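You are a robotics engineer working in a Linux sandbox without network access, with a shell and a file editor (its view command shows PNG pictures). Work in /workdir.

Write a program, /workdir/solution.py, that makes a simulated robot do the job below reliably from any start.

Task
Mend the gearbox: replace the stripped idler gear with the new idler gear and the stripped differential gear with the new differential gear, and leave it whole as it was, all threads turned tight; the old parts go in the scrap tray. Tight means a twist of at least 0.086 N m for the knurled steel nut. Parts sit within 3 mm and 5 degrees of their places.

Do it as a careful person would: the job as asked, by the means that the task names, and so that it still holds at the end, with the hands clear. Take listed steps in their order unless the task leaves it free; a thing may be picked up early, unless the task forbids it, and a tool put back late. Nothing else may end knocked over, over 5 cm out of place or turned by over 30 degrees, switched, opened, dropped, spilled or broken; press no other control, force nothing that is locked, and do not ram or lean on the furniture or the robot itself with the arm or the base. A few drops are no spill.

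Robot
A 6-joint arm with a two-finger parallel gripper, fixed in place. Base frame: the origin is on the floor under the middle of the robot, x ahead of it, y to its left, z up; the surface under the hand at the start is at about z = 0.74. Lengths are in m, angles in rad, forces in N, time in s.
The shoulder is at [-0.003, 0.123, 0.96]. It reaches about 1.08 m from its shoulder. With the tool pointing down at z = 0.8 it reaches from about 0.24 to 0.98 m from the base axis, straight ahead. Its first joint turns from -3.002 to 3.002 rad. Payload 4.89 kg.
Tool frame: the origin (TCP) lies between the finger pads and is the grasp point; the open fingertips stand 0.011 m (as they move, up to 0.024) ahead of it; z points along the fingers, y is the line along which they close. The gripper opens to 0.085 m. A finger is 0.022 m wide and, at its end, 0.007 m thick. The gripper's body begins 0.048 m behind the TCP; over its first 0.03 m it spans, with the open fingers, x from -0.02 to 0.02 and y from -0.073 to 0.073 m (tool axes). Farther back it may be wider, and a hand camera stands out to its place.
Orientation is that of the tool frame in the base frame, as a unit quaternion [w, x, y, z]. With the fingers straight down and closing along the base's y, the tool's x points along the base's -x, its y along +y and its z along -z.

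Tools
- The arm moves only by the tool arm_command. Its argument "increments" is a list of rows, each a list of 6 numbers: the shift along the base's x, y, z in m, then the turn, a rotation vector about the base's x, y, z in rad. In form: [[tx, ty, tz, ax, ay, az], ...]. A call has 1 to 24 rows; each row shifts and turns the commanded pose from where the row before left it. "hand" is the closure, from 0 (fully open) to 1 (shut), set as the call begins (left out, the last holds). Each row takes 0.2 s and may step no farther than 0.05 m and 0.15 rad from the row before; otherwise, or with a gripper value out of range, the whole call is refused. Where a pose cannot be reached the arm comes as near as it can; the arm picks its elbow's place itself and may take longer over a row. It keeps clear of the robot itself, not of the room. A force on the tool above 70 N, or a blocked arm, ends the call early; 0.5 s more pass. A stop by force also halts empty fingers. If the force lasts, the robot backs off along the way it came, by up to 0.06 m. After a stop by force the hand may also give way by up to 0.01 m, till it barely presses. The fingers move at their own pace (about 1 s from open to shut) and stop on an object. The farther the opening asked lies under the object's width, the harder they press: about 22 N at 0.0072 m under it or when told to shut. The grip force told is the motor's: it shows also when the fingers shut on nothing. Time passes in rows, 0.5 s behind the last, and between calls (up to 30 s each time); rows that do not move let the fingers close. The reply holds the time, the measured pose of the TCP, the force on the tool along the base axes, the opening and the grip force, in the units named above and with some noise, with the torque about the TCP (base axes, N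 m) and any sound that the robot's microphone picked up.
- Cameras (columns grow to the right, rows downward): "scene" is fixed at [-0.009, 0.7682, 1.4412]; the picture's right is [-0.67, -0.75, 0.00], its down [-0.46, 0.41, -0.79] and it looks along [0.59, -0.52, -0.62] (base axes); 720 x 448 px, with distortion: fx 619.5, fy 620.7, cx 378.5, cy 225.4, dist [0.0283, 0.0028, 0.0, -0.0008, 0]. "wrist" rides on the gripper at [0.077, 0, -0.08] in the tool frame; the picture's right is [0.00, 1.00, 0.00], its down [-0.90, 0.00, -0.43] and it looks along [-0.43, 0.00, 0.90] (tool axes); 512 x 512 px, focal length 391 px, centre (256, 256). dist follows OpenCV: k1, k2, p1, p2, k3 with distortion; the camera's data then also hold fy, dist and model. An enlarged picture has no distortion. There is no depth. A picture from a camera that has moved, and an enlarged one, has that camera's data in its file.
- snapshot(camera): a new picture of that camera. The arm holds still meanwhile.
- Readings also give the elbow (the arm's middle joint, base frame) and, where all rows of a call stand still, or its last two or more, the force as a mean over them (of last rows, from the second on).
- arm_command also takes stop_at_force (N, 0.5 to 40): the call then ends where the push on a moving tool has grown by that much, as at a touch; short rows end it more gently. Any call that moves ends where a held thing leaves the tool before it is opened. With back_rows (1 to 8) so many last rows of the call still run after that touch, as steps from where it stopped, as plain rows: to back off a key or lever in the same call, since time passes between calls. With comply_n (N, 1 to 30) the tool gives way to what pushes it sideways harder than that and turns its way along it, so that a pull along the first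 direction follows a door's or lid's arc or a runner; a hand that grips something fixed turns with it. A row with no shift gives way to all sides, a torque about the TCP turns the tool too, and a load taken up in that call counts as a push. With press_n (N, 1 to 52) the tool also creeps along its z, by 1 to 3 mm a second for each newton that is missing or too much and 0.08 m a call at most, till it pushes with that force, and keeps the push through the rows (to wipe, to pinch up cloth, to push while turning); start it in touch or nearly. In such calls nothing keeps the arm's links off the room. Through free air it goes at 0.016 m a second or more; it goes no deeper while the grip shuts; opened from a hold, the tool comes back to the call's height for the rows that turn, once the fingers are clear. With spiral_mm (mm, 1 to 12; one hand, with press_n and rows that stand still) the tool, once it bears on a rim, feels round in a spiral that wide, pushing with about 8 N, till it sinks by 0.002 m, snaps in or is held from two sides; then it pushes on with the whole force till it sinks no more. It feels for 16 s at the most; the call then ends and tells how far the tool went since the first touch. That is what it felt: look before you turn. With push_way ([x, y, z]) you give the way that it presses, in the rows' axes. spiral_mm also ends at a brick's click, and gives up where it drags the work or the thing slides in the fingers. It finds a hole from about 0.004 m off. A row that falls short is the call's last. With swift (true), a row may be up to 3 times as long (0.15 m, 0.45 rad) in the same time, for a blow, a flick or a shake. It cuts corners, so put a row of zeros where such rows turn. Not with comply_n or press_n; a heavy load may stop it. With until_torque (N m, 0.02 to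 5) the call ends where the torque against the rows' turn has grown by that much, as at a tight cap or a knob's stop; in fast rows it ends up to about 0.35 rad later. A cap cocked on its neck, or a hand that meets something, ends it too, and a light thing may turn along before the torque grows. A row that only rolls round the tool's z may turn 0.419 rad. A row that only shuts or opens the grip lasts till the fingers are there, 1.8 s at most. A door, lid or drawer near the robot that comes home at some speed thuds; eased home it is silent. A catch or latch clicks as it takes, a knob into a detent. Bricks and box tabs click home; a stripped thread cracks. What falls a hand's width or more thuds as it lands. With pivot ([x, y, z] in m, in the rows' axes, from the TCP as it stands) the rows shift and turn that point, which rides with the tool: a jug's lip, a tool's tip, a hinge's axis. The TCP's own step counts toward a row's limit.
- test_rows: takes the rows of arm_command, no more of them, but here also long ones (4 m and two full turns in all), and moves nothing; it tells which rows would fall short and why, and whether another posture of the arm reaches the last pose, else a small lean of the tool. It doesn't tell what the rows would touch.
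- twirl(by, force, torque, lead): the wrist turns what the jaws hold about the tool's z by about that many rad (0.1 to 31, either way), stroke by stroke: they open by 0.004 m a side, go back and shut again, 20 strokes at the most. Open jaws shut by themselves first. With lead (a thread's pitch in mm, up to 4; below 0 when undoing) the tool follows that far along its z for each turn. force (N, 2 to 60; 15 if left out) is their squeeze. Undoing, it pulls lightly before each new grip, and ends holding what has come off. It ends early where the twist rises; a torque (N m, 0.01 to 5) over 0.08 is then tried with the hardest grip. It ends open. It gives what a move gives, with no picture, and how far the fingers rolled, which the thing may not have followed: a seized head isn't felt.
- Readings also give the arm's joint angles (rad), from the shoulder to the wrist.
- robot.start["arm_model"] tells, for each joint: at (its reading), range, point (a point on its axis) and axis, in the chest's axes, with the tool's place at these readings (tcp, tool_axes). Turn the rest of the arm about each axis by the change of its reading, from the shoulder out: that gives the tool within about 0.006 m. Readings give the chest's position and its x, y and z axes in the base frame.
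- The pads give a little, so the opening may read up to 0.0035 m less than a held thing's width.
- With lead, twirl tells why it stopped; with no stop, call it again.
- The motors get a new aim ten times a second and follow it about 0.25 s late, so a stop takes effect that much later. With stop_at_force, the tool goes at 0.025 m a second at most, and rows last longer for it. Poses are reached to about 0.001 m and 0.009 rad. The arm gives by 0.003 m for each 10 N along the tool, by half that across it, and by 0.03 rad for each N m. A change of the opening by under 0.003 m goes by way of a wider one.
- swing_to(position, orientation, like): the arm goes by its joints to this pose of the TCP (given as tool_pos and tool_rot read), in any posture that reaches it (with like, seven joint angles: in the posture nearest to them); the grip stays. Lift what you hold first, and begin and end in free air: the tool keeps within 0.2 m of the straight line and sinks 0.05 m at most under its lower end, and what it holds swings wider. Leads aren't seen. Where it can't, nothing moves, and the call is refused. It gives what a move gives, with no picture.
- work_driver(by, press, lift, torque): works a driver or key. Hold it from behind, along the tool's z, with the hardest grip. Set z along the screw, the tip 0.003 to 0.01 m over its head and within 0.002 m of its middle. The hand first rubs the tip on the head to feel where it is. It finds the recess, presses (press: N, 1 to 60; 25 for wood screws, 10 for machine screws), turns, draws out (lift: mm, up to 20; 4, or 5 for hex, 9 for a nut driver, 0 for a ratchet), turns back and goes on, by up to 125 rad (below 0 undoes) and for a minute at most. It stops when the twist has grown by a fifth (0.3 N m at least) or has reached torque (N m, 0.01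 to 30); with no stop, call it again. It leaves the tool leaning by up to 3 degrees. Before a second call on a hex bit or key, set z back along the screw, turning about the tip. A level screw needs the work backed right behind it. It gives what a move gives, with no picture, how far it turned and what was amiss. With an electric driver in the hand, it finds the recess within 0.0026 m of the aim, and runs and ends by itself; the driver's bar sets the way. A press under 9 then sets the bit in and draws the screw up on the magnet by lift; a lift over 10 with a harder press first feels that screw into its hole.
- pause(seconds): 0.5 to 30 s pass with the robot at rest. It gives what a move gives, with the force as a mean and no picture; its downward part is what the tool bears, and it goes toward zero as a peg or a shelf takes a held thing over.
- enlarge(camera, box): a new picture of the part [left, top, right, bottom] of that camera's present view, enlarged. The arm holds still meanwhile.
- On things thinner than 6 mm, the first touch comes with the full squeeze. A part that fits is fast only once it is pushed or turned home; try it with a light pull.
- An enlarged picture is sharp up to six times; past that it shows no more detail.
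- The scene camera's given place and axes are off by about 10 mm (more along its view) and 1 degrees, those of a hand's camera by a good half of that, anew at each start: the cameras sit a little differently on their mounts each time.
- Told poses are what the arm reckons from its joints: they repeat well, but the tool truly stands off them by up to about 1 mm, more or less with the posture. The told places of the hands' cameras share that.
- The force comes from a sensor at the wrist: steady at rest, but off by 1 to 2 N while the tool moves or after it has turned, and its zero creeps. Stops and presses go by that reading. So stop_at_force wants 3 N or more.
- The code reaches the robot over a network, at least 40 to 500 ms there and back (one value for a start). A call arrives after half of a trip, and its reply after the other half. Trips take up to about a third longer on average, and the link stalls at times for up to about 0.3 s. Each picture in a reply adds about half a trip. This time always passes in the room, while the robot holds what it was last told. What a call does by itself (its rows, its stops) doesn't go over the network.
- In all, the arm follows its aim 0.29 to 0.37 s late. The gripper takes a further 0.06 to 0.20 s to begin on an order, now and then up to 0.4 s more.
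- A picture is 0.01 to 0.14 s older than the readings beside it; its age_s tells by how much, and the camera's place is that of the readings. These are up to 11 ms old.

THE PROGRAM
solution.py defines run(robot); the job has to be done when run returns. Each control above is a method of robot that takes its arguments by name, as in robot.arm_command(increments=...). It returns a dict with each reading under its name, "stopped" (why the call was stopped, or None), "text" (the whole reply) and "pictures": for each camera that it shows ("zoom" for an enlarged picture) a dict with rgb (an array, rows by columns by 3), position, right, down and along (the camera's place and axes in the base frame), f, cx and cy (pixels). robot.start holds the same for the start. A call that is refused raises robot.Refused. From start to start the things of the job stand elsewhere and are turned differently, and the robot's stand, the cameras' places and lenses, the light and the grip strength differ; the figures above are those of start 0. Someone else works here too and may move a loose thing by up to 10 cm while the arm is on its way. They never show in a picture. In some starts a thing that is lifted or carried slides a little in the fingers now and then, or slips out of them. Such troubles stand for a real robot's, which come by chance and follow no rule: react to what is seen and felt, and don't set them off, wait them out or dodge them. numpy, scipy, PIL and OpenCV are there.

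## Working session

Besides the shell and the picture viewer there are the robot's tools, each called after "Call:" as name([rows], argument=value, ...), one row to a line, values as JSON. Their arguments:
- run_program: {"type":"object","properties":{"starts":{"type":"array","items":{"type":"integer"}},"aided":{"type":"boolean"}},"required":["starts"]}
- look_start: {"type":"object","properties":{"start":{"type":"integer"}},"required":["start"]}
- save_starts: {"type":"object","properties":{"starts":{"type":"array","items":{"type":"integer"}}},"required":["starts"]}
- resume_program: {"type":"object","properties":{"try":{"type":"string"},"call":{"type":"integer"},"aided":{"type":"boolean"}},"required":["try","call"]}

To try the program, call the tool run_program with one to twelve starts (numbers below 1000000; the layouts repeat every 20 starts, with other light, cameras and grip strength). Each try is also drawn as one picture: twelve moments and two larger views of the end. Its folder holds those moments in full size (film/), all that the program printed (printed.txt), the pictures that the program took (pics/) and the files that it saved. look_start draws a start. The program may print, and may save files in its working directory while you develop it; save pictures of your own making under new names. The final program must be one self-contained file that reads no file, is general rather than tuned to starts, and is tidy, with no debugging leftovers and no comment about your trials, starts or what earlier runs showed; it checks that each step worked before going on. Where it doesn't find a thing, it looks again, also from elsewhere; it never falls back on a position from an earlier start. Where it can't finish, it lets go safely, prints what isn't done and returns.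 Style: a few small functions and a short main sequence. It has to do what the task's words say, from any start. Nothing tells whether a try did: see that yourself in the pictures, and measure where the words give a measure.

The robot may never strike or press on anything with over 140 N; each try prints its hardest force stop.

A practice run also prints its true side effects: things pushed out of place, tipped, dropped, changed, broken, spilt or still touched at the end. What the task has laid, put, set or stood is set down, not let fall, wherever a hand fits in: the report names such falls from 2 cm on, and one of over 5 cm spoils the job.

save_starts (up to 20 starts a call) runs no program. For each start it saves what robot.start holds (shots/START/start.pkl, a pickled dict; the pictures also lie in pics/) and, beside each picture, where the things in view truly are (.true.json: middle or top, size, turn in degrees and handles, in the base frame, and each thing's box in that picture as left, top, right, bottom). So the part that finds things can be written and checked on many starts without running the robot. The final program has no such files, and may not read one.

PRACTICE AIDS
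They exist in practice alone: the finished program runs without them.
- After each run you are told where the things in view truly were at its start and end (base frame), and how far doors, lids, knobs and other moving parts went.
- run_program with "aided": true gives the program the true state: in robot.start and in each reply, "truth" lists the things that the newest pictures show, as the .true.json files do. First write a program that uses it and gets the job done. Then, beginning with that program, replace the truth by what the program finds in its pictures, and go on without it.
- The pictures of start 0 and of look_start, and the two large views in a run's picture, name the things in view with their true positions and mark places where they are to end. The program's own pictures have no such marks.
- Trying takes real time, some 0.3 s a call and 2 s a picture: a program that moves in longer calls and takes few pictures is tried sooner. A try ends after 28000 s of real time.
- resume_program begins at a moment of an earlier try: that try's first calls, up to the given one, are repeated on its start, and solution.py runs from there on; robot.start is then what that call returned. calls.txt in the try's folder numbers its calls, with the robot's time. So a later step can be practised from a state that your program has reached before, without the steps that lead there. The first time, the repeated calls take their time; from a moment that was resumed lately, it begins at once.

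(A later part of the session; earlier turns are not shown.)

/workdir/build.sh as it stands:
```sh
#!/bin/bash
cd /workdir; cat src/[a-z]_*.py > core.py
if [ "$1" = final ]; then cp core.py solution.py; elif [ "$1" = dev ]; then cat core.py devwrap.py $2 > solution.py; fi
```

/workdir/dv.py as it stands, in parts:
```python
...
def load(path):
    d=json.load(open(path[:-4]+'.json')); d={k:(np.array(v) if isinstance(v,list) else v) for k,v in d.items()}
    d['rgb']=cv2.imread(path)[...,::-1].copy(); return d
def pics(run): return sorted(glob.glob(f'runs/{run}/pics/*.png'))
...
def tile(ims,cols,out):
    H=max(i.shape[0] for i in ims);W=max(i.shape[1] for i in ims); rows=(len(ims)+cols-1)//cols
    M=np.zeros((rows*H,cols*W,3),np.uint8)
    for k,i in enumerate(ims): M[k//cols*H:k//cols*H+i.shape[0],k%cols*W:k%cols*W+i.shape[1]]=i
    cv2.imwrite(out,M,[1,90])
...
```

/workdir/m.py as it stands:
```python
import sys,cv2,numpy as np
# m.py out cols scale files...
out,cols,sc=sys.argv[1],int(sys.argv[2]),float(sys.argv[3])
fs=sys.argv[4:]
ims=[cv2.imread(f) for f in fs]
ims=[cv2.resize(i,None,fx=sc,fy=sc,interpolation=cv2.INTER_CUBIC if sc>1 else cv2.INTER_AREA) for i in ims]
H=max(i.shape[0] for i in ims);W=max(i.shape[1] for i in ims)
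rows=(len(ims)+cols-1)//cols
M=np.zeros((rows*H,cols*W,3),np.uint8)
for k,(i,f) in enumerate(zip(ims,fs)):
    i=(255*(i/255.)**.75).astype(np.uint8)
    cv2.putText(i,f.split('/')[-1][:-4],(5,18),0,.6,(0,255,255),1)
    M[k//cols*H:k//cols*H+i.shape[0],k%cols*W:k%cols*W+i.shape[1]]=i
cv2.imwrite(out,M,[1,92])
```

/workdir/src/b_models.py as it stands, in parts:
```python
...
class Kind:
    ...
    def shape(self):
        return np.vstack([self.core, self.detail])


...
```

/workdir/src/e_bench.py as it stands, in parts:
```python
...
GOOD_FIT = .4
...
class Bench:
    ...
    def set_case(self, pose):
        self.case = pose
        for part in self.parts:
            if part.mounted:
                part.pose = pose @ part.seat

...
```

```bash
cd /workdir && cat src/e_bench.py src/f_work.py src/g_job.py
```

```text
# ---------------------------------------------------------------- knowing where things are

GOOD_FIT = .4
SURVEY = [(x, y, .25) for x in (-.06, -.22) for y in (-.14, .05, -.33, .22)]  # places of the hand over the case


class Bench:
    """Looks for the things on the bench and keeps track of them."""

    def __init__(self, robot, parts):
        self.robot, self.arm, self.parts = robot, Arm(robot), parts
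        self.lens = View(robot.start["pictures"]["wrist"])
        self.camera = inv(self.arm.pose) @ self.lens.told
        self.mount = np.zeros(6)
        self.case = self.tray = None
        self.held = self.load = None  # the part in the hand and its pose in the hand's frame

    @property
    def floor(self):
        return self.case[2, 3]

    def look(self, points=None):
        """A picture from the hand's camera, enlarged on the points if they are given."""
        if points is None:
            return View(self.robot.snapshot(camera="wrist")["pictures"]["wrist"], self.mount)
        self.lens.told, size = self.arm.pose @ self.camera, len(self.lens.rgb)
        pixels = self.lens.project(points, self.mount)
        half = int(min(np.ptp(pixels, axis=0).max() / 2 + 36, size / 2))
        middle = np.clip((pixels.min(0) + pixels.max(0)) / 2, half, size - half).astype(int)
        box = np.r_[middle - half, middle + half].tolist()
        return View(self.robot.enlarge(camera="wrist", box=box)["pictures"]["zoom"], self.mount)

    def travel(self, target, gap=None):
        """Go to the target, or to as low above it as is safe, passing over all that stands in between."""
        hang, reach = TIPS.max(), .06
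        if self.held:
            body = carry(self.load, footprint(self.held.kind) - (0, 0, self.held.kind.height))
            hang, reach = max(hang, -body[:, 2].min()), max(.03, norm(body[:, :2], axis=1).max()) + .01
        path = self.arm.between(target, 20)
        over = np.all(np.abs(carry(inv(self.case), path[:, :3, 3])[:, :2]) < np.add((.031, .075), reach), axis=1)
        levels = self.floor + hang + np.where(over, BOX_TOP + 8 * MM, 36 * MM)
        low = np.flatnonzero(over & (path[:, 2, 3] < levels - MM))
        stops = {20, *low[:1], *low[-1:]} | ({0} if path[0, 2, 3] < levels[0] - MM else set())
        for index in sorted(stops):
            self.arm.go(at_height(path[index], max(levels[index], path[index, 2, 3])), gap if index else None,
                        step=.03 if self.held else .045)

    def ground(self, points, margin=0., but=None):
        """The height of what stands under each point, or within the margin of it."""
        heights = np.full(points.shape[:-1], self.floor - BOARD_THICK)
        for frame, blocks in ((self.case, CASE_BLOCKS), (self.tray, TRAY_BLOCKS * (self.tray is not None))):
            for x, y, half_x, half_y, top in np.multiply(blocks, MM):
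                within = np.abs(carry(inv(frame), points)[..., :2] - (x, y)) < np.add((half_x, half_y), margin)
                heights[within.all(-1) & (heights < self.floor + top)] = self.floor + top
        for part in self.parts:
            if part is not but and part.pose is not None:
                for y, radius in np.multiply(part.kind.discs, MM):
                    centre = carry(part.pose, (0, y, 0))
                    within = norm(points[..., :2] - centre[:2], axis=-1) < radius + margin
                    heights[within & (heights < centre[2])] = centre[2]
        return heights

    def set_case(self, pose):
        self.case = pose
        for part in self.parts:
            if part.mounted:
                part.pose = pose @ part.seat

    def find_gearbox(self):
        """Find the whole gearbox, and learn from it how the hand's camera sits."""
        start = self.arm.aim
        for turn in (0, .7, -.7):
            if turn:
                self.arm.swing(upright(yaw=turn) @ start)
            scene = View(self.robot.snapshot(camera="scene")["pictures"]["scene"])
            for guess in spot_gearbox(scene):
                self.arm.swing(guess @ upright((-.08, 0, 0)))
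                if any(self.calibrate(pose) for pose in spot_gearbox(self.look())):
                    return
        raise Trouble("the gearbox was not found")

    def calibrate(self, guess):
        self.case, self.mount, views = guess, np.zeros(6), []
        for place, yaw in (((-.08, -.14, .25), 0), ((-.06, .05, .25), 0), ((0, 0, .15), -ACROSS), ((0, 0, .15), 0),
                           ((0, 0, .15), ACROSS)):
            self.travel(guess @ upright(place, yaw))
            views.append(self.look())
        pose, score = fit_mount(views, guess)
        if score < GOOD_FIT:
            return False
        self.arm.go(pose @ upright((0, 38 * MM, BOX_TOP + fingertips(SHUT) + .025), ACROSS), SHUT)
        if not self.arm.feel(self.arm.aim[2, 3] - .05):
            raise Trouble("the top of the gearbox was not felt")
        rise = self.arm.pose[2, 3] - fingertips(SHUT) - BOX_TOP - pose[2, 3]
        self.mount = views[0].mount + np.r_[rise * views[0].told[2, :3], 0, 0, 0]
        self.set_case(raised(pose, rise))
        self.arm.go(raised(self.arm.aim, .04))
        return True

    def find_case(self):
        for place, yaw, reach, step in (((0, 0, .135), 0, 8 * MM, MM), ((0, 0, .135), ACROSS, 8 * MM, MM),
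                                        ((-.06, 0, .25), 0, .12, 4 * MM)):
            self.travel(self.case @ upright(place, yaw), OPEN)
            views, near = [self.look()], span(reach, step)
            pose = search(views, np.vstack([CASE, STOPS])[::2], self.case, step, near, near,
                          rz=span(4 * reach, 10 * step))
            pose, score = refine(views, CASE, pose, (.003, .003, 0, 0, 0, .03), (step / MM, 1, .6, .4))
            if score > GOOD_FIT:
                return self.set_case(pose)
        raise Trouble("the case was not found")

    def survey(self, near):
        """Pictures of the bench from above, beginning near that place."""
        stands = self.case @ upright(SURVEY)
        for index in np.argsort(norm(stands[:, :2, 3] - near[:2, 3], axis=1)):
            self.travel(stands[index], OPEN)
            yield self.look()

    def find_tray(self):
        for view in self.survey(self.case @ upright((0, .2, 0)) if self.tray is None else self.tray):
            pose = spot_tray(view, self.floor)
            if pose is not None:
                self.tray = pose @ upright(yaw=np.pi * (np.cos(yaw_of(pose) - yaw_of(self.case)) < 0))
                return
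        raise Trouble("the scrap tray was not found")

    def inspect(self, part, guess):
        """Look at a part closely from two sides; its pose is noted if it is really there."""
        views = []
        for side in sorted((-.7, .7), key=lambda side: abs(wrap(yaw_of(self.case) + side - yaw_of(self.arm.aim)))):
            height = .125 if part.kind is COVER else .08
            self.travel(upright(guess[:3, 3] + (0, 0, height), yaw_of(self.case) + side), OPEN)
            views.append(self.look(carry(guess, footprint(part.kind))))
        pose, score = fit_part(views, part, guess)
        if score > GOOD_FIT:
            part.pose = pose
        return score > GOOD_FIT

    def find(self, part):
        """Find a part where it was last seen, or else anywhere on the bench."""
        if part.pose is not None and self.inspect(part, part.pose):
            return
        others = np.array([other.pose[:3, 3] for other in self.parts if other is not part and other.pose is not None])
        for view in self.survey(self.case @ upright((0, -.14, 0)) if part.pose is None else part.pose):
            for guess in spot_part(view, part, self.floor):
                apart = norm(view.project(others) - view.project(guess[:3, 3]), axis=1).min()
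                if apart > 12 * MM * view.scale(guess[:3, 3]) and self.inspect(part, guess):
                    return
        raise Trouble(f"the {part.name} was not found")


# ---------------------------------------------------------------- handling the parts

LEAD, THREAD = .7 * MM, 4.3 * MM  # a nut's rise for each turn, and from tight to free
PLAY = 12 * MM  # how much wider than a part the fingers open


class Mechanic(Bench):
    """Takes parts off, lays them down and fits them."""

    def best_grip(self, part):
        """The hand's pose in the part's frame: across it if there is room for the fingers."""
        kind = part.kind
        ahead = yaw_of(part.pose if kind in (SPUR, COVER) else self.case) + ACROSS - yaw_of(part.pose)
        turns = np.arange(2) * np.pi if kind is COVER else np.arange(36) * TURN / 36
        grips = upright((0, kind.grip_y, fingertips(kind.width) - kind.depth), ahead + turns)
        hands = part.pose @ grips
        tips = carry(hands, finger_points(kind))
        room = sum(np.minimum((tips[..., 2] - self.ground(tips, margin, part)).min(-1), MM) for margin in (0, 3 * MM))
        wrist = np.array([abs(self.arm.unwound(hand) - self.arm.middle_yaw(hand)) for hand in hands])
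        cost = np.abs(wrap(turns)) + 5 * np.abs(hands[:, 2, 1]) - room / MM + 20 * np.maximum(wrist - 2.3, 0)
        return grips[cost.argmin()]

    def reach_for(self, part):
        """Bring the open fingers down round a part."""
        if lean_of(part.pose) < .06:
            part.pose = upright(part.pose[:3, 3], yaw_of(part.pose))
        hand = part.pose @ self.best_grip(part)
        above = hand @ upright((0, 0, part.kind.depth + 3 * MM))
        self.travel(raised(above, .02), part.kind.width + PLAY)
        self.arm.line_up(above)
        self.arm.aim = self.arm.pose
        self.arm.go(hand, step=2.5 * MM, stop_at_force=4)

    def check_grip(self):
        part = self.held
        if abs(self.arm.gap - part.kind.width + MM) > 3.5 * MM:
            raise Trouble(f"the {part.name} is not in the hand")

    def see_grip(self):
        """Look how the part lies in the fingers, for it may have slid."""
        self.check_grip()
        part, expected = self.held, self.arm.pose @ self.load
        views = [self.look(carry(expected, footprint(part.kind)))]
        pose, score = fit_held(views, part, expected)
        if score < .3:
            raise Trouble(f"the {part.name} does not lie right in the hand")
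        self.load = inv(self.arm.pose) @ pose

    def pick_up(self, part):
        """Grip a part, unscrew it if it is a nut on its thread, and lift it clear."""
        self.reach_for(part)
        on_pin = self.is_on_pin(part)
        clear = self.entry(part) - (part.pose[2, 3] - self.floor - part.seat[2, 3]) if on_pin else 8 * MM
        if part.kind is NUT and part.mounted:
            clear -= self.turn_nut(part, 6.8 * TURN, SHUT)
        part.mounted = False
        for _ in range(8):
            self.arm.set_gap(SHUT)
            start = self.arm.aim
            self.held, self.load = part, inv(self.arm.pose) @ part.pose
            self.check_grip()
            if not self.arm.feel(start[2, 3] + clear, 6):
                return self.check_grip()
            self.check_grip()
            self.held = None
            self.arm.go(start, part.kind.width + PLAY, step=2 * MM)
            if part.kind is not NUT or not on_pin:
                break
            self.turn_nut(part, TURN, SHUT)
        raise Trouble(f"the {part.name} does not come free")

    def let_go(self):
        part, self.held = self.held, None
        part.pose = self.arm.pose @ self.load
        self.arm.set_gap(part.kind.width + PLAY)

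    def hand_for(self, pose):
        """The hand's pose that brings the held part to that pose, or to one that looks the same."""
        miss = wrap(yaw_of(self.case) + ACROSS - yaw_of(pose @ inv(self.load)))
        pitch = self.held.kind.pitch
        return pose @ upright(yaw=miss - wrap(miss, pitch) if pitch else miss) @ inv(self.load)

    def free_place(self, frame, floor, wish):
        """A pose for the held part on a floor of that frame, near the wished place, with room for the fingers."""
        part, level = self.held, frame[2, 3] + floor
        places = grid(span(.08, .01), span(.28, .01), [floor + part.kind.height])
        poses = frame @ upright(places[np.argsort(norm(places[:, :2] - wish, axis=1))])
        for spare in (12 * MM, 4 * MM):
            fingers = carry(inv(poses[0]) @ self.hand_for(poses[0]), finger_points(part.kind, spare))
            around = np.vstack([footprint(part.kind, spare), fingers])
            for pose in poses:
                if (self.ground(carry(pose, around), but=part).max() < level + MM
                        and self.ground(carry(pose, footprint(part.kind)), but=part).min() > level - MM):
                    return pose
        raise Trouble(f"there is no room for the {part.name}")

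    def lay_down(self, pose):
        self.travel(self.hand_for(pose))
        self.see_grip()
        hand = self.hand_for(pose)
        self.arm.line_up(raised(hand, 5 * MM))
        self.check_grip()
        if not self.arm.feel(hand[2, 3] - 12 * MM, 3.5):
            raise Trouble(f"the {self.held.name} met no floor")
        self.let_go()

    def lay_aside(self):
        wish = (-.05, .2) if self.held.kind is COVER else (0, -.14)
        self.lay_down(self.free_place(self.case, 0, wish))

    def entry(self, part):
        """How high over its seat a part is clear of its pin."""
        return part.pin_top - part.seat[2, 3] + part.kind.height + 3 * MM

    def offset(self, part):
        """A part's pose as seen from its seat."""
        return inv(self.case @ part.seat) @ part.pose

    def is_on_pin(self, part):
        x, y, z = self.offset(part)[:3, 3]
        return np.hypot(x, y) < 2.5 * MM and -2 * MM < z < self.entry(part) - 6 * MM

    def is_seated(self, part):
        offset = self.offset(part)
        spin = wrap(yaw_of(offset), part.kind.pitch) if part.kind.pitch else 0
        return self.is_on_pin(part) and offset[2, 3] < 1.5 * MM and lean_of(offset) < .07 and abs(spin) < .07

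    def insert(self):
        """Slide the held part over its pin, feeling for the hole where it catches."""
        part, seat = self.held, self.case @ self.held.seat
        self.travel(self.hand_for(seat))
        self.see_grip()
        hand = self.hand_for(seat)
        self.arm.line_up(raised(hand, self.entry(part)))
        self.see_grip()
        hand = self.hand_for(seat)
        self.arm.aim = self.arm.pose
        self.arm.go(raised(hand, self.entry(part) - MM), step=2 * MM)
        rest = hand[2, 3] + (THREAD if part.kind is NUT else 0)
        for _ in range(4):
            self.arm.feel(rest - 4 * MM)
            self.check_grip()
            if self.arm.pose[2, 3] < rest + 2 * MM:
                return self.let_go()
            self.arm.command([STILL] * 5, press_n=6, spiral_mm=3)
            self.arm.aim = self.arm.pose
        raise Trouble(f"the {part.name} does not go on")

    def swing_room(self, nut):
        """The yaws between which the hand may turn a nut: less where it stands beside the shaft."""
        beside = 0 < abs(nut.seat[1, 3] - 38 * MM) < .05
        if beside:
            return self.arm.unwound(self.case @ upright(yaw=ACROSS)) + np.array([-.8, .8])
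        return self.arm.middle_yaw(nut.pose) + np.array([-2.7, 2.7])

    def turn_nut(self, nut, angle, gap):
        """Turn a nut stroke by stroke (above 0 undoes), following it along its thread; gives how far it rose."""
        low, high = self.swing_room(nut)
        count, before = 1 + int(abs(angle) / (high - low)), nut.pose[2, 3]
        begin = (low + high - angle / count) / 2
        seat, rise = self.floor + nut.seat[2, 3], 0.
        for _ in range(count):
            free = self.arm.roll(begin, NUT.width + 7 * MM, rise) and self.arm.roll(begin + angle / count, gap)
            if not free or abs(self.arm.gap - NUT.width + MM) > 2.5 * MM:
                raise Trouble(f"the {nut.name} could not be turned")
            rise = np.clip(nut.pose[2, 3] + angle / count * LEAD / TURN, seat, seat + THREAD) - nut.pose[2, 3]
            nut.pose = raised(nut.pose, rise)
        nut.pose = raised(nut.pose, -rise)
        return nut.pose[2, 3] - before

    def tighten(self, nut):
        """Run a nut down its stud with a light grip, then turn it with a hard one till the twist is there."""
        height = np.clip(self.offset(nut)[2, 3], 0, THREAD)
        nut.pose = raised(self.case @ nut.seat, height)
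        self.reach_for(nut)
        self.turn_nut(nut, -(height / LEAD + .1) * TURN, NUT.width - 4 * MM)
        middle, firm = self.swing_room(nut).mean(), 0
        for _ in range(30):
            self.arm.roll(middle + .35, NUT.width + 7 * MM)
            self.arm.roll(middle - .35, SHUT, step=.1, until_torque=.16)
            loaded = self.arm.twist
            self.arm.set_gap(NUT.width + 7 * MM)
            firm += loaded - self.arm.twist > .07
            if firm == 3:
                nut.mounted = True
                return
        raise Trouble(f"the {nut.name} does not get tight")

    def recover(self):
        """After a step went wrong: lift the hand, and lay down what it still holds."""
        part = self.held
        if part and self.arm.gap < part.kind.width - 4.5 * MM:
            part.pose = at_height(self.arm.pose @ self.load, self.floor + part.kind.height)
            self.held = None
        if not self.held and self.arm.gap < OPEN - PLAY:
            self.arm.set_gap(self.arm.gap + PLAY / 2)
        self.arm.aim = self.arm.pose
        self.arm.move(at_height(self.arm.aim, max(self.arm.aim[2, 3], self.floor + .11)), step=5 * MM, stop_at_force=10)
        if self.held:
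            self.lay_aside()


# ---------------------------------------------------------------- the steps: each says True once it sees its result

def locate(mechanic, part):
    mechanic.find(part)
    return True


def set_aside(mechanic, part):
    if part.mounted:
        mechanic.find_case()
    else:
        mechanic.find(part)
        x, y, z = carry(inv(mechanic.case), part.pose[:3, 3])
        if lean_of(part.pose) < .1 and z < part.kind.height + 2 * MM and (abs(x) > .06 or abs(y) > .1):
            return True
    mechanic.pick_up(part)
    mechanic.lay_aside()


def scrap(mechanic, part):
    if part.mounted:
        mechanic.find_case()
        if mechanic.inspect(part, part.pose):  # the new gear is to mesh as this one does
            part.seat[:] = part.seat @ upright(yaw=wrap(yaw_of(mechanic.offset(part)), part.kind.pitch))
        mechanic.find_tray()
        part.pose = mechanic.case @ part.seat
    else:
        mechanic.find_tray()
        mechanic.find(part)
        x, y, z = carry(inv(mechanic.tray), part.pose[:3, 3])
        if abs(x) < .045 and abs(y) < .055 and z < TRAY_FLOOR + part.kind.height + 3 * MM:
            return True
    mechanic.pick_up(part)
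    mechanic.lay_down(mechanic.free_place(mechanic.tray, TRAY_FLOOR, (0, .03 if part.kind is IDLER else -.02)))


def fit(mechanic, part):
    mechanic.find_case()
    mechanic.find(part)
    if mechanic.is_seated(part) and (part.mounted or part.kind is not NUT):
        part.mounted = True
        return True
    if part.kind is NUT and mechanic.is_on_pin(part) and not part.mounted:
        mechanic.tighten(part)
    else:
        mechanic.pick_up(part)
        mechanic.insert()


def persist(mechanic, step, part):
    """Repeat a step till it is seen to be done."""
    trouble = None
    for _ in range(8):
        try:
            if trouble:
                mechanic.recover()
            trouble = None
            if step(mechanic, part):
                return
        except Trouble as error:
            trouble = error
    raise trouble or Trouble(f"the {part.name} does not stay where it is put")


def withdraw(mechanic):
    """Leave the hand empty and clear of the work."""
    try:
        if mechanic.case is not None:
            mechanic.recover()
            mechanic.travel(mechanic.case @ upright((-.08, 0, .25)), OPEN)
    except Trouble as trouble:
        print(f"The hand could not withdraw: {trouble}.")


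def run(robot):
    top_nut = make_part("spur gear's nut", NUT, STEEL, 38, 68, 67)
    spur = make_part("spur gear", SPUR, ORANGE, 38, 56, 67)
    nuts = [make_part("cover's nut", NUT, STEEL, y, 44, 43) for y in (-66, 66)]
    cover = make_part("cover", COVER, NAVY, 0, 32, 67)
    old = [make_part("stripped idler gear", IDLER, BROWN, 15, 28, 27),
           make_part("stripped differential gear", DIFF, BROWN, -24, 42, 27)]
    new = [Part(gear.name.replace("stripped", "new"), gear.kind, WHITE, gear.seat, gear.pin_top) for gear in old]
    outer = [top_nut, spur, *nuts, cover]
    mechanic = Mechanic(robot, outer + old + new)
    steps = ([(locate, gear) for gear in new] + [(set_aside, part) for part in outer]
             + [(scrap, gear) for gear in old] + [(fit, part) for part in new + outer[::-1]])
    try:
        mechanic.find_gearbox()
        mechanic.find_tray()
        while steps:
            persist(mechanic, *steps[0])
            steps.pop(0)
        print("The gearbox is mended.")
    except (Trouble, robot.Refused) as trouble:
        left = "; ".join(f"{step.__name__.replace('_', ' ')} the {part.name}" for step, part in steps)
        print(f"Stopped, because {trouble}. Not done: {left}.")
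    withdraw(mechanic)
```

```bash
cd /workdir && python3 - <<'E'
import re
p='src/e_bench.py'; s=open(p).read()
s=s.replace("""            if score > GOOD_FIT:
                return self.set_case(pose)""","""            if score > FAIR_FIT:
                return self.set_case(pose)""").replace("GOOD_FIT = .4\n","GOOD_FIT, FAIR_FIT = .4, .28\n")
open(p,'w').write(s)
p='src/f_work.py'; s=open(p).read()
s=s.replace("if score < .3:","if score < FAIR_FIT:")
open(p,'w').write(s)
E
./build.sh dev && python3 -c "import solution"
```

```text
(no output)
```

Call:
run_program(starts=[0,8,3], aided=true)

```text
start 0: the program ran to its end; ended at 686 s after 283 calls; force stops 0; side effects: gb old idler is still touched; picture: runs/011_start0/film.png
truly, at the start (base frame, m): idler gear middle [0.468, 0.348, 0.756], turned -77.0 degrees; differential gear middle [0.347, 0.22, 0.754], turned -14.0 degrees; gearbox cover middle [0.544, 0.319, 0.772], turned -90.0 degrees; spur gear middle [0.544, 0.357, 0.8], turned -90.0 degrees; knurled steel nut middle [0.544, 0.385, 0.787], turned -90.0 degrees; knurled steel nut middle [0.544, 0.253, 0.787], turned -90.0 degrees; knurled steel nut middle [0.544, 0.357, 0.811], turned -90.0 degrees; stripped differential gear middle [0.544, 0.295, 0.777], turned -90.0 degrees; scrap top [0.604, 0.531, 0.753], turned -90.0 degrees; gearbox case middle [0.544, 0.321, 0.782], turned -90.0 degrees; gearbox board middle [0.569, 0.316, 0.747], turned -90.0 degrees; scrap tray middle [0.604, 0.531, 0.76], turned -90.0 degrees
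truly, at the end (base frame, m): idler gear middle [0.468, 0.348, 0.756], turned -77.0 degrees; differential gear middle [0.347, 0.22, 0.754], turned -14.0 degrees; gearbox cover middle [0.495, 0.519, 0.758], turned -90.0 degrees; spur gear middle [0.573, 0.139, 0.754], turned -88.0 degrees; knurled steel nut middle [0.593, 0.198, 0.755], turned 141.0 degrees; knurled steel nut middle [0.494, 0.176, 0.755], turned 106.0 degrees; knurled steel nut middle [0.544, 0.178, 0.755], turned 110.0 degrees; stripped idler gear middle [0.494, 0.139, 0.792], turned -90.0 degrees; stripped differential gear middle [0.544, 0.295, 0.777], turned -90.0 degrees; scrap top [0.604, 0.531, 0.753], turned -90.0 degrees; gearbox case middle [0.544, 0.321, 0.782], turned -90.0 degrees; gearbox board middle [0.569, 0.316, 0.747], turned -90.0 degrees; gearbox leaflet middle [0.844, 0.314, 0.873], turned -81.0 degrees; scrap tray middle [0.604, 0.531, 0.76], turned -90.0 degrees
Stopped, because the stripped idler gear does not lie right in the hand. Not done: scrap the stripped idler gear; scrap the stripped differential gear; fit the new idler gear; fit the new differential gear; fit the cover; fit the cover's nut; fit the cover's nut; fit the spur gear; fit the spur gear's nut.
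The hand could not withdraw: the stripped idler gear does not lie right in the hand.

start 8: the program ran to its end; ended at 633 s after 276 calls; force stops 0; side effects: gb old idler is still touched; picture: runs/011_start8/film.png
truly, at the start (base frame, m): idler gear middle [0.333, -0.545, 0.752], turned -169.0 degrees; differential gear middle [0.026, -0.649, 0.763], turned 75.0 degrees; gearbox cover middle [0.319, -0.644, 0.772], turned 180.0 degrees; spur gear middle [0.357, -0.644, 0.8], turned -180.0 degrees; knurled steel nut middle [0.385, -0.644, 0.787], turned 180.0 degrees; knurled steel nut middle [0.253, -0.644, 0.787], turned 180.0 degrees; knurled steel nut middle [0.357, -0.644, 0.811], turned 180.0 degrees; stripped differential gear middle [0.295, -0.644, 0.777], turned -180.0 degrees; scrap top [0.531, -0.704, 0.753], turned -180.0 degrees
truly, at the end (base frame, m): idler gear middle [0.332, -0.536, 0.747], turned -169.0 degrees; differential gear middle [0.026, -0.649, 0.763], turned 75.0 degrees; gearbox cover middle [0.519, -0.595, 0.758], turned 180.0 degrees; spur gear middle [0.14, -0.675, 0.754], turned -178.0 degrees; knurled steel nut middle [0.189, -0.696, 0.755], turned 61.0 degrees; knurled steel nut middle [0.178, -0.595, 0.755], turned 41.0 degrees; knurled steel nut middle [0.179, -0.645, 0.755], turned 30.0 degrees; stripped idler gear middle [0.129, -0.604, 0.793], turned -175.0 degrees; stripped differential gear middle [0.295, -0.645, 0.777], turned -180.0 degrees; scrap top [0.531, -0.704, 0.753], turned -180.0 degrees; gearbox case middle [0.321, -0.644, 0.782], turned -180.0 degrees; gearbox board middle [0.316, -0.669, 0.747], turned -180.0 degrees; gearbox leaflet middle [0.344, -0.935, 0.873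], turned 172.0 degrees; scrap tray middle [0.531, -0.704, 0.76], turned -180.0 degrees
Stopped, because the stripped idler gear does not lie right in the hand. Not done: scrap the stripped idler gear; scrap the stripped differential gear; fit the new idler gear; fit the new differential gear; fit the cover; fit the cover's nut; fit the cover's nut; fit the spur gear; fit the spur gear's nut.
The hand could not withdraw: the stripped idler gear does not lie right in the hand.

start 3: the program ran to its end; ended at 656 s after 296 calls; force stops 0; side effects: gb old idler is still touched; picture: runs/011_start3/film.png
truly, at the start (base frame, m): idler gear middle [0.298, -0.688, 0.756], turned 63.0 degrees; differential gear middle [0.054, -0.535, 0.76], turned -97.0 degrees; gearbox cover middle [0.369, -0.594, 0.772], turned 180.0 degrees; spur gear middle [0.407, -0.594, 0.8], turned -180.0 degrees; knurled steel nut middle [0.435, -0.594, 0.787], turned 180.0 degrees; knurled steel nut middle [0.303, -0.594, 0.787], turned 180.0 degrees; knurled steel nut middle [0.407, -0.594, 0.811], turned 180.0 degrees; stripped differential gear middle [0.345, -0.594, 0.777], turned -180.0 degrees; scrap top [0.581, -0.654, 0.753], turned -180.0 degrees; gearbox case middle [0.371, -0.594, 0.782], turned 180.0 degrees; scrap tray middle [0.581, -0.654, 0.76], turned -180.0 degrees; gearbox board middle [0.366, -0.619, 0.747], turned -180.0 degrees
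truly, at the end (base frame, m): idler gear middle [0.298, -0.688, 0.756], turned 63.0 degrees; differential gear middle [0.043, -0.535, 0.759], turned -97.0 degrees; gearbox cover middle [0.57, -0.541, 0.758], turned 180.0 degrees; spur gear middle [0.19, -0.624, 0.754], turned -178.0 degrees; knurled steel nut middle [0.25, -0.644, 0.755], turned 152.0 degrees; knurled steel nut middle [0.229, -0.545, 0.755], turned 36.0 degrees; knurled steel nut middle [0.228, -0.594, 0.755], turned 25.0 degrees; stripped idler gear middle [0.189, -0.544, 0.792], turned -180.0 degrees; stripped differential gear middle [0.346, -0.594, 0.777], turned -180.0 degrees; scrap top [0.581, -0.654, 0.753], turned 180.0 degrees; gearbox case middle [0.372, -0.594, 0.782], turned -180.0 degrees; gearbox board middle [0.366, -0.619, 0.747], turned -180.0 degrees; scrap tray middle [0.581, -0.654, 0.76], turned 180.0 degrees; gearbox leaflet middle [0.394, -0.914, 0.873], turned 166.0 degrees
Stopped, because the stripped idler gear does not lie right in the hand. Not done: scrap the stripped idler gear; scrap the stripped differential gear; fit the new idler gear; fit the new differential gear; fit the cover; fit the cover's nut; fit the cover's nut; fit the spur gear; fit the spur gear's nut.
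The hand could not withdraw: the stripped idler gear does not lie right in the hand.
```

```bash
cd /workdir && grep -v '^\[[0-9 ]*\]   \.' runs/011_start0/log.txt | cut -c1-230 | head -150
```

```text
[1 0]    T idler gear [0.468, 0.348, 0.756] yaw -77.0 tilt 0
[1 0]    T differential gear [0.347, 0.22, 0.754] yaw -14.0 tilt 0
[1 0]    T gearbox cover [0.544, 0.319, 0.772] yaw -90.0 tilt 0
[1 0]    T spur gear [0.544, 0.357, 0.8] yaw -90.0 tilt 0
[1 0]    T knurled steel nut [0.544, 0.385, 0.787] yaw -90.0 tilt 0
[1 0]    T knurled steel nut [0.544, 0.253, 0.787] yaw -90.0 tilt 0
[1 0]    T knurled steel nut [0.544, 0.357, 0.811] yaw -90.0 tilt 0
[1 0]    T stripped differential gear [0.544, 0.295, 0.777] yaw -90.0 tilt 0
[1 0]    T gearbox case [0.544, 0.321, 0.782] yaw -90.0 tilt 0
[1 0]    T gearbox board [0.569, 0.316, 0.747] yaw -90.0 tilt 0
[1 0]    T scrap tray [0.604, 0.531, 0.76] yaw -90.0 tilt 0
[4 4]    T gearbox leaflet [0.844, 0.314, 0.873] yaw -81.0 tilt 0
[4 4] > calibrate
[14 22]  MOUNT 0.57 [-0.003  -0.0019 -0.009  -0.0079 -0.0083  0.0007] (544.3 318.1 749.0 y-0.1 l0.0) [0.56, 0.58, 0.58, 0.59, 0.55]
[17 40]  CAL [-0.003  -0.0017 -0.0095 -0.0079 -0.0083  0.0007] (544.3 318.1 749.5 y-0.1 l0.0)
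[17 40] > find_tray
[19 44]  TRAY (57.0 212.2 0.0 y0.1 l0.0)
[19 44] STEP locate new idler gear
[19 44] > find new idler gear
[26 56]  FIT fit_part new idler gear [23, 26] 0.69 (468.4 347.4 763.9 y-4.3 l0.3) moved (1.0 0.1 0.4 y-4.3 l0.3) err [0.4, -0.6, 0.9] true yaw -77.0 tilt 0 0.8s
[26 56]  OFFSET new idler gear (-76.0 14.1 -13.6 y-4.2 l0.3)
[26 56] STEP locate new differential gear
[26 56] > find new differential gear
[38 79]  FIT fit_part new differential gear [36, 38] 0.75 (347.1 219.8 769.0 y0.7 l0.3) moved (3.1 2.5 -8.5 y0.7 l0.3) err [0.2, -0.2, 1.0] true yaw -14.0 tilt 0 1.1s
[38 79]  OFFSET new differential gear (-197.0 -74.8 -22.5 y0.9 l0.3)
[38 79] STEP set_aside spur gear's nut
[38 79] > find_case
[40 83]  CASE 40 0.45 (544.4 318.1 749.5 y-0.1 l0.0)
[40 83] > pick_up spur gear's nut
[62 172] > lay_down
[65 178] > see_grip
[66 178]    T knurled steel nut [0.544, 0.178, 0.792] yaw 111.0 tilt 1
[66 178]  FIT fit_held spur gear's nut [66] 0.61 (543.7 178.0 797.2 y-86.8 l1.5) moved (-1.0 -0.2 -0.4 y0.0 l1.4) err [-0.3, -0.2, -0.8] true yaw 111.0 tilt 1 0.0s
[66 178]  LOAD spur gear's nut (1.3 0.3 -15.0 y-176.8 l1.2)
[69 185] > let_go
[70 187] > find spur gear's nut
[73 191]    T knurled steel nut [0.544, 0.178, 0.755] yaw 110.0 tilt 0
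[75 195]  FIT fit_part spur gear's nut [73, 75] 0.55 (544.0 176.6 761.5 y-86.4 l4.9) moved (1.1 -0.2 0.8 y0.3 l4.7) err [-0.5, -1.4, 0.6] true yaw 110.0 tilt 0 0.5s
[75 195]  OFFSET spur gear's nut (-0.2 -179.6 -56.0 y-86.4 l4.9)
[75 195] STEP set_aside spur gear
[75 195] > find_case
[79 201]  CASE 79 0.45 (544.4 318.1 749.5 y-0.1 l0.0)
[79 201] > pick_up spur gear
[85 217] > lay_down
[88 223] > see_grip
[89 223]    T spur gear [0.574, 0.14, 0.793] yaw -90.0 tilt 1
[89 223]  FIT fit_held spur gear [89] 0.51 (574.0 138.6 798.5 y-2.0 l1.2) moved (0.3 -0.1 0.5 y-1.9 l1.2) err [0.1, -1.5, 0.5] true yaw -90.0 tilt 1 0.0s
[89 223]  LOAD spur gear (-1.0 0.4 -11.7 y-91.9 l1.1)
[92 230] > let_go
[93 231] > find spur gear
[96 235]    T spur gear [0.573, 0.139, 0.754] yaw -88.0 tilt 0
[98 239]  FIT fit_part spur gear [96, 98] 0.67 (573.1 138.1 759.6 y-0.3 l0.4) moved (-0.5 0.1 -0.2 y-0.0 l0.4) err [0.1, -0.9, 0.6] true yaw -88.0 tilt 0 2.4s
[98 239]  OFFSET spur gear (29.1 -217.9 -45.9 y-0.2 l0.4)
[98 239] STEP set_aside cover's nut
[98 239] > find_case
[100 245]  CASE 100 0.50 (544.4 318.1 749.5 y-0.1 l0.0)
[100 245] > pick_up cover's nut
[123 333] > lay_down
[126 339] > see_grip
[127 339]    T knurled steel nut [0.493, 0.18, 0.791] yaw 107.0 tilt 1
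[127 339]  FIT fit_part cover's nut [127] 0.60 (492.9 182.4 793.7 y-76.3 l1.0) moved (-3.6 0.1 -3.9 y-0.0 l0.6) err [-0.2, 2.5, -3.3] true yaw 107.0 tilt 1 0.2s
[127 339]  FIT fit_held cover's nut [127] 0.60 (492.9 182.4 793.7 y-76.3 l1.0) moved (-3.6 0.1 -3.9 y-0.0 l0.6) err [-0.2, 2.5, -3.3] true yaw 107.0 tilt 1 0.2s
[127 339]  LOAD cover's nut (3.4 0.6 -18.4 y-166.5 l0.5)
[130 346] > let_go
[131 348] > find cover's nut
[134 352]    T knurled steel nut [0.494, 0.176, 0.755] yaw 106.0 tilt 0
[136 356]  FIT fit_part cover's nut [134, 136] 0.51 (494.5 175.0 761.5 y-76.8 l5.1) moved (3.4 -0.5 3.8 y0.0 l5.4) err [-0.1, -1.1, 0.5] true yaw 106.0 tilt 0 0.5s
[136 356]  OFFSET cover's nut (-49.6 -77.3 -32.0 y-76.7 l5.1)
[136 356] STEP set_aside cover's nut
[136 356] > find_case
[140 362]  CASE 140 0.52 (544.2 318.2 749.5 y-0.3 l0.0)
[140 362] > pick_up cover's nut
[201 520] > lay_down
[204 526] > see_grip
[205 526]    T knurled steel nut [0.593, 0.198, 0.791] yaw 142.0 tilt 0
[205 526]  FIT fit_held cover's nut [205] 0.55 (593.1 198.5 797.2 y-45.6 l1.7) moved (-0.7 0.4 -0.6 y-0.0 l1.5) err [0.1, 0.3, 0.2] true yaw 142.0 tilt 0 0.0s
[205 526]  LOAD cover's nut (1.3 0.0 -15.8 y-135.2 l1.4)
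[208 533] > let_go
[209 534] > find cover's nut
[212 539]    T knurled steel nut [0.593, 0.198, 0.755] yaw 141.0 tilt 0
[215 544]  FIT fit_part cover's nut [212, 215] 0.56 (593.3 196.9 761.4 y-45.4 l5.0) moved (0.3 -0.9 0.3 y0.1 l5.0) err [-0.3, -1.0, 0.5] true yaw 141.0 tilt 0 0.6s
[215 544]  OFFSET cover's nut (49.7 -187.1 -32.1 y-45.1 l5.0)
[215 544] STEP set_aside cover
[215 544] > find_case
[217 548]  CASE 217 0.53 (544.2 317.8 749.5 y-0.2 l0.0)
[217 548] > pick_up cover
[225 570] > lay_down
[228 576] > see_grip
[229 576]    T gearbox cover [0.494, 0.519, 0.794] yaw -90.0 tilt 0
[229 576]  FIT fit_held cover [229] 0.57 (494.4 518.3 803.0 y-0.0 l0.6) moved (-0.5 0.5 -0.5 y0.3 l0.2) err [0.3, -0.6, 0.0] true yaw -90.0 tilt 0 0.0s
[229 576]  LOAD cover (-13.4 0.4 -7.7 y-89.9 l0.4)
[232 582] > let_go
[233 584] > find cover
[236 588]    T gearbox cover [0.495, 0.519, 0.758] yaw -90.0 tilt 0
[238 592]  FIT fit_part cover [236, 238] 0.74 (495.4 518.1 768.0 y-0.2 l0.4) moved (0.0 -0.2 0.8 y-0.1 l0.5) err [0.5, -0.9, 1.0] true yaw -90.0 tilt 0 1.6s
[238 592]  OFFSET cover (-49.6 200.1 -13.5 y0.0 l0.4)
[238 592] STEP scrap stripped idler gear
[238 592] > find_case
[240 597]    T stripped idler gear [0.544, 0.334, 0.77] yaw -90.0 tilt 0
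[240 597]  CASE 240 0.54 (544.5 318.2 749.5 y-0.2 l0.0)
[244 604]  FIT fit_part stripped idler gear [242, 244] 0.39 (544.2 332.9 777.7 y-4.9 l1.0) moved (-0.3 -0.3 0.2 y-4.7 l1.0) err [0.3, -1.1, 0.7] true yaw -90.0 tilt 0 0.8s
[244 604] > find_tray
[246 608]  TRAY (56.8 210.9 0.0 y0.2 l0.0)
[246 608] > pick_up stripped idler gear
[253 625] > lay_down
[256 631] > see_grip
[257 631]    T stripped idler gear [0.602, 0.559, 0.791] yaw -90.0 tilt 0
[257 631]  FIT fit_part stripped idler gear [257] 0.27 (602.1 559.3 798.8 y-5.0 l0.3) moved (0.2 -0.0 -0.3 y-4.8 l0.3) err [0.1, 0.3, 0.8] true yaw -90.0 tilt 0 0.5s
[257 631]  FIT fit_held stripped idler gear [257] 0.27 (602.1 559.0 799.2 y-4.9 l0.0) moved (0.2 -0.3 0.1 y-4.7 l0.2) err [0.1, 0.0, 1.2] true yaw -90.0 tilt 0 0.5s
[257 631] TROUBLE the stripped idler gear does not lie right in the hand
[257 631] > recover
[258 636] > lay_down
[261 643] > see_grip
[262 643]    T stripped idler gear [0.493, 0.138, 0.792] yaw -90.0 tilt 0
[262 643]  FIT fit_part stripped idler gear [262] 0.21 (493.4 137.8 799.3 y-5.0 l0.4) moved (-0.3 0.3 -0.1 y-4.8 l0.5) err [0.4, -0.3, 0.3] true yaw -90.0 tilt 0 0.4s
[262 643]  FIT fit_held stripped idler gear [262] 0.21 (493.4 137.6 799.5 y-4.9 l0.5) moved (-0.3 0.2 0.1 y-4.7 l0.5) err [0.4, -0.4, 0.5] true yaw -90.0 tilt 0 0.4s
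[262 643] TROUBLE the stripped idler gear does not lie right in the hand
[262 643] > recover
[263 647] > lay_down
[264 649] > see_grip
[265 649]    T stripped idler gear [0.493, 0.139, 0.792] yaw -90.0 tilt 0
[265 649]  FIT fit_part stripped idler gear [265] 0.20 (493.2 138.2 799.4 y-5.0 l0.7) moved (-0.1 0.2 -0.1 y-4.9 l0.4) err [0.3, -0.8, 0.4] true yaw -90.0 tilt 0 0.4s
[265 649]  FIT fit_held stripped idler gear [265] 0.11 (493.2 138.6 798.9 y-2.6 l0.9) moved (-0.2 0.6 -0.6 y-2.5 l0.9) err [0.2, -0.5, -0.1] true yaw -90.0 tilt 0 0.4s
[265 649] TROUBLE the stripped idler gear does not lie right in the hand
[265 649] > recover
[266 653] > lay_down
[267 655] > see_grip
[268 655]    T stripped idler gear [0.494, 0.139, 0.792] yaw -90.0 tilt 0
[268 655]  FIT fit_part stripped idler gear [268] 0.22 (494.1 138.7 798.9 y-5.0 l0.2) moved (0.2 0.4 -0.5 y-4.8 l0.3) err [0.1, -0.3, -0.1] true yaw -90.0 tilt 0 0.4s
[268 655]  FIT fit_held stripped idler gear [268] 0.21 (494.1 138.1 799.6 y-4.9 l0.4) moved (0.2 -0.1 0.2 y-4.7 l0.4) err [0.1, -0.9, 0.6] true yaw -90.0 tilt 0 0.4s
[268 655] TROUBLE the stripped idler gear does not lie right in the hand
[268 655] > recover
[269 659] > lay_down
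[270 661] > see_grip
[271 661]  FIT fit_part stripped idler gear [271] 0.21 (494.3 138.6 799.3 y-5.0 l0.3) moved (0.0 0.2 -0.3 y-4.8 l0.4) err [0.3, -0.5, 0.3] true yaw -90.0 tilt 0 0.5s
[271 661]  FIT fit_held stripped idler gear [271] 0.21 (494.3 138.3 799.6 y-5.0 l0.4) moved (0.0 -0.1 -0.0 y-4.7 l0.5) err [0.3, -0.7, 0.6] true yaw -90.0 tilt 0 0.5s
[271 661] TROUBLE the stripped idler gear does not lie right in the hand
[271 661] > recover
[272 665] > lay_down
[273 667] > see_grip
[274 667]  FIT fit_part stripped idler gear [274] 0.21 (493.0 138.5 799.3 y-5.0 l0.7) moved (0.0 0.1 -0.1 y-4.9 l0.6) err [0.1, -0.5, 0.3] true yaw -90.0 tilt 0 0.4s
[274 667]  FIT fit_held stripped idler gear [274] 0.21 (493.0 138.4 799.5 y-4.9 l0.6) moved (0.0 -0.1 0.1 y-4.8 l0.5) err [0.0, -0.6, 0.5] true yaw -90.0 tilt 0 0.5s
[274 667] TROUBLE the stripped idler gear does not lie right in the hand
[274 667] > recover
[275 671] > lay_down
[276 673] > see_grip
[277 673]  FIT fit_part stripped idler gear [277] 0.21 (494.1 138.5 798.5 y-5.0 l0.2) moved (0.1 0.4 -0.5 y-4.8 l0.2) err [0.1, -0.5, -0.5] true yaw -90.0 tilt 0 0.4s
[277 673]  FIT fit_held stripped idler gear [277] 0.21 (494.1 137.9 799.2 y-4.9 l0.4) moved (0.2 -0.2 0.2 y-4.7 l0.4) err [0.1, -1.1, 0.2] true yaw -90.0 tilt 0 0.4s
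[277 673] TROUBLE the stripped idler gear does not lie right in the hand
[277 673] > recover
```

```bash
cd /workdir && ls runs/011_start0/pics | head -5; P=runs/011_start0/pics; python3 m.py v/a.jpg 4 0.75 $P/242_zoom.png $P/244_zoom.png $P/257_zoom.png $P/262_zoom.png $P/127_zoom.png $P/066_zoom.png $P/073_zoom.png $P/089_zoom.png; python3 -c "
from PIL import Image; print(Image.open('v/a.jpg').size)"
```

```text
000_scene.json
000_scene.png
000_wrist.json
000_wrist.png
001_scene.json
(1998, 1332)[ WARN:0@0.016] global loadsave.cpp:275 findDecoder imread_('runs/011_start0/pics/242_zoom.png'): can't open/read file: check file path/integrity
[ WARN:0@0.016] global loadsave.cpp:275 findDecoder imread_('runs/011_start0/pics/244_zoom.png'): can't open/read file: check file path/integrity
[ WARN:0@0.016] global loadsave.cpp:275 findDecoder imread_('runs/011_start0/pics/257_zoom.png'): can't open/read file: check file path/integrity
[ WARN:0@0.016] global loadsave.cpp:275 findDecoder imread_('runs/011_start0/pics/262_zoom.png'): can't open/read file: check file path/integrity
[ WARN:0@0.016] global loadsave.cpp:275 findDecoder imread_('runs/011_start0/pics/127_zoom.png'): can't open/read file: check file path/integrity
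[ WARN:0@0.016] global loadsave.cpp:275 findDecoder imread_('runs/011_start0/pics/066_zoom.png'): can't open/read file: check file path/integrity
[ WARN:0@0.016] global loadsave.cpp:275 findDecoder imread_('runs/011_start0/pics/073_zoom.png'): can't open/read file: check file path/integrity
[ WARN:0@0.016] global loadsave.cpp:275 findDecoder imread_('runs/011_start0/pics/089_zoom.png'): can't open/read file: check file path/integrity
Traceback (most recent call last):
  File "/workdir/m.py", line 6, in <module>
    ims=[cv2.resize(i,None,fx=sc,fy=sc,interpolation=cv2.INTER_CUBIC if sc>1 else cv2.INTER_AREA) for i in ims]
         ~~~~~~~~~~^^^^^^^^^^^^^^^^^^^^^^^^^^^^^^^^^^^^^^^^^^^^^^^^^^^^^^^^^^^^^^^^^^^^^^^^^^^^^^
cv2.error: OpenCV(4.12.0) /io/opencv/modules/imgproc/src/resize.cpp:4208: error: (-215:Assertion failed) !ssize.empty() in function 'resize'
```

```bash
cd /workdir && ls runs/011_start0/pics | grep png | tr '\n' ' '; echo; ls runs/011_start0; sed -n 1,12p runs/011_start0/calls.txt | cut -c1-200; cat dv.py
```

```text
000_scene.png 000_wrist.png 001_scene.png 004_wrist.png 007_wrist.png 009_wrist.png 012_wrist.png 014_wrist.png 017_wrist.png 024_wrist.png 027_wrist.png 029_zoom.png 033_zoom.png 036_wrist.png 038_wrist.png 041_wrist.png 043_wrist.png 046_zoom.png 048_zoom.png 051_wrist.png 087_zoom.png 095_zoom.png 098_zoom.png 102_wrist.png 114_zoom.png 122_zoom.png 124_zoom.png 127_wrist.png 159_zoom.png 167_zoom.png 169_zoom.png 173_wrist.png 245_zoom.png 253_zoom.png 256_zoom.png 258_wrist.png 271_zoom.png 278_zoom.png 280_zoom.png 282_wrist.png 284_zoom.png 287_zoom.png 289_wrist.png 300_zoom.png 306_zoom.png 309_zoom.png 312_zoom.png 315_zoom.png 318_zoom.png 322_zoom.png 325_zoom.png 328_zoom.png 
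calls.txt
film
film.png
log.txt
pics
printed.txt
rec.pkl
solution.py
1 0.2 s snapshot
2 2.4 s arm_command
3 4.4 s arm_command
4 4.7 s snapshot
5 7.0 s arm_command
6 7.4 s snapshot
7 9.8 s arm_command
8 10.2 s snapshot
9 14.1 s arm_command
10 14.4 s snapshot
11 18.2 s arm_command
12 18.6 s snapshot
import json,glob,pickle,sys
from core import *
np.set_printoptions(precision=4,suppress=True,linewidth=200)
def load(path):
    d=json.load(open(path[:-4]+'.json')); d={k:(np.array(v) if isinstance(v,list) else v) for k,v in d.items()}
    d['rgb']=cv2.imread(path)[...,::-1].copy(); return d
def pics(run): return sorted(glob.glob(f'runs/{run}/pics/*.png'))
def truth(s):
    T={}
    for c in('scene','wrist'):
        for t in json.load(open(f'shots/{s%20}/pics/000_{c}.true.json'))['things']: T[t['name']]=t
    return T
def box0(s):
    c=truth(s)['gearbox cover']; return pose_of([*c['centre'][:2],.749],[0,0,np.radians(c['yaw']+90)])
def draw(view,items,k=2,gamma=.75):
    im=cv2.resize((255*(view.rgb/255)**gamma).astype(np.uint8)[...,::-1],None,fx=k,fy=k,interpolation=cv2.INTER_CUBIC)
    for shape,pose,col in items:
        px,n=view.trace(shape,pose); ok=view.inside(px)
        for p,m,o in zip(px,n,ok):
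            if not o: continue
            p=(p+.5)*k-.5; t=m[::-1]*(-1,1)*1.2
            cv2.line(im,tuple(((p-t)*16).astype(int).tolist()),tuple(((p+t)*16).astype(int).tolist()),col,1,cv2.LINE_AA,4)
    return im
def tile(ims,cols,out):
    H=max(i.shape[0] for i in ims);W=max(i.shape[1] for i in ims); rows=(len(ims)+cols-1)//cols
    M=np.zeros((rows*H,cols*W,3),np.uint8)
    for k,i in enumerate(ims): M[k//cols*H:k//cols*H+i.shape[0],k%cols*W:k%cols*W+i.shape[1]]=i
    cv2.imwrite(out,M,[1,90])
def ortho(view,pose,z,half,res,centre=(0,0),grid=10,gamma=.6):
    gx,gy=np.meshgrid(np.arange(-half[0],half[0]+1e-9,res)+centre[0],np.arange(-half[1],half[1]+1e-9,res)+centre[1],indexing='ij')
    uv=view.project(carry(pose,np.stack([gx,gy,0*gx+z],-1)*MM)).astype(np.float32)
    im=(255*(np.clip(cv2.remap(view.rgb,uv,None,cv2.INTER_CUBIC),0,255)/255)**gamma).astype(np.uint8)[...,::-1].copy()
    if grid:
        for x in np.arange(-300,300,grid):
            for y in np.arange(-300,300,grid):
                i,j=round((x-centre[0]+half[0])/res),round((y-centre[1]+half[1])/res)
                if 0<=i<im.shape[0] and 0<=j<im.shape[1]: cv2.drawMarker(im,(j,i),(0,255,0) if x and y else (0,0,255),0,5)
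    return im
```

```bash
cd /workdir && grep -c -E 'snapshot|enlarge' runs/011_start0/calls.txt; ls runs/011_start0/pics/*.png | wc -l
cat >> dv.py <<'E'
def picmap(run):
    calls=[int(l.split()[0]) for l in open(f'runs/{run}/calls.txt') if 'snapshot' in l or 'enlarge' in l]
    files=[f for f in pics(run) if '/000_' not in f]; files.sort(key=lambda f:int(f.split('/')[-1].split('_')[0]))
    return dict(zip(calls,files))
def recs(run): return pickle.load(open(f'runs/{run}/rec.pkl','rb'))
E
cat > mm.py <<'E'
import sys
from dv import *
run=sys.argv[1]; cols=int(sys.argv[2]); size=int(sys.argv[3]); M=picmap(run); ims=[]
for n in sys.argv[4:]:
    im=cv2.imread(M[int(n)]); im=cv2.resize(im,None,fx=size/im.shape[1],fy=size/im.shape[1],interpolation=cv2.INTER_AREA); cv2.putText(im,n,(5,18),0,.6,(0,255,0),2); ims.append(im)
tile(ims,cols,'v/a.jpg')
E
python3 mm.py 011_start0 4 400 242 244 257 262 127 66 73 89
```

```text
50
52
```

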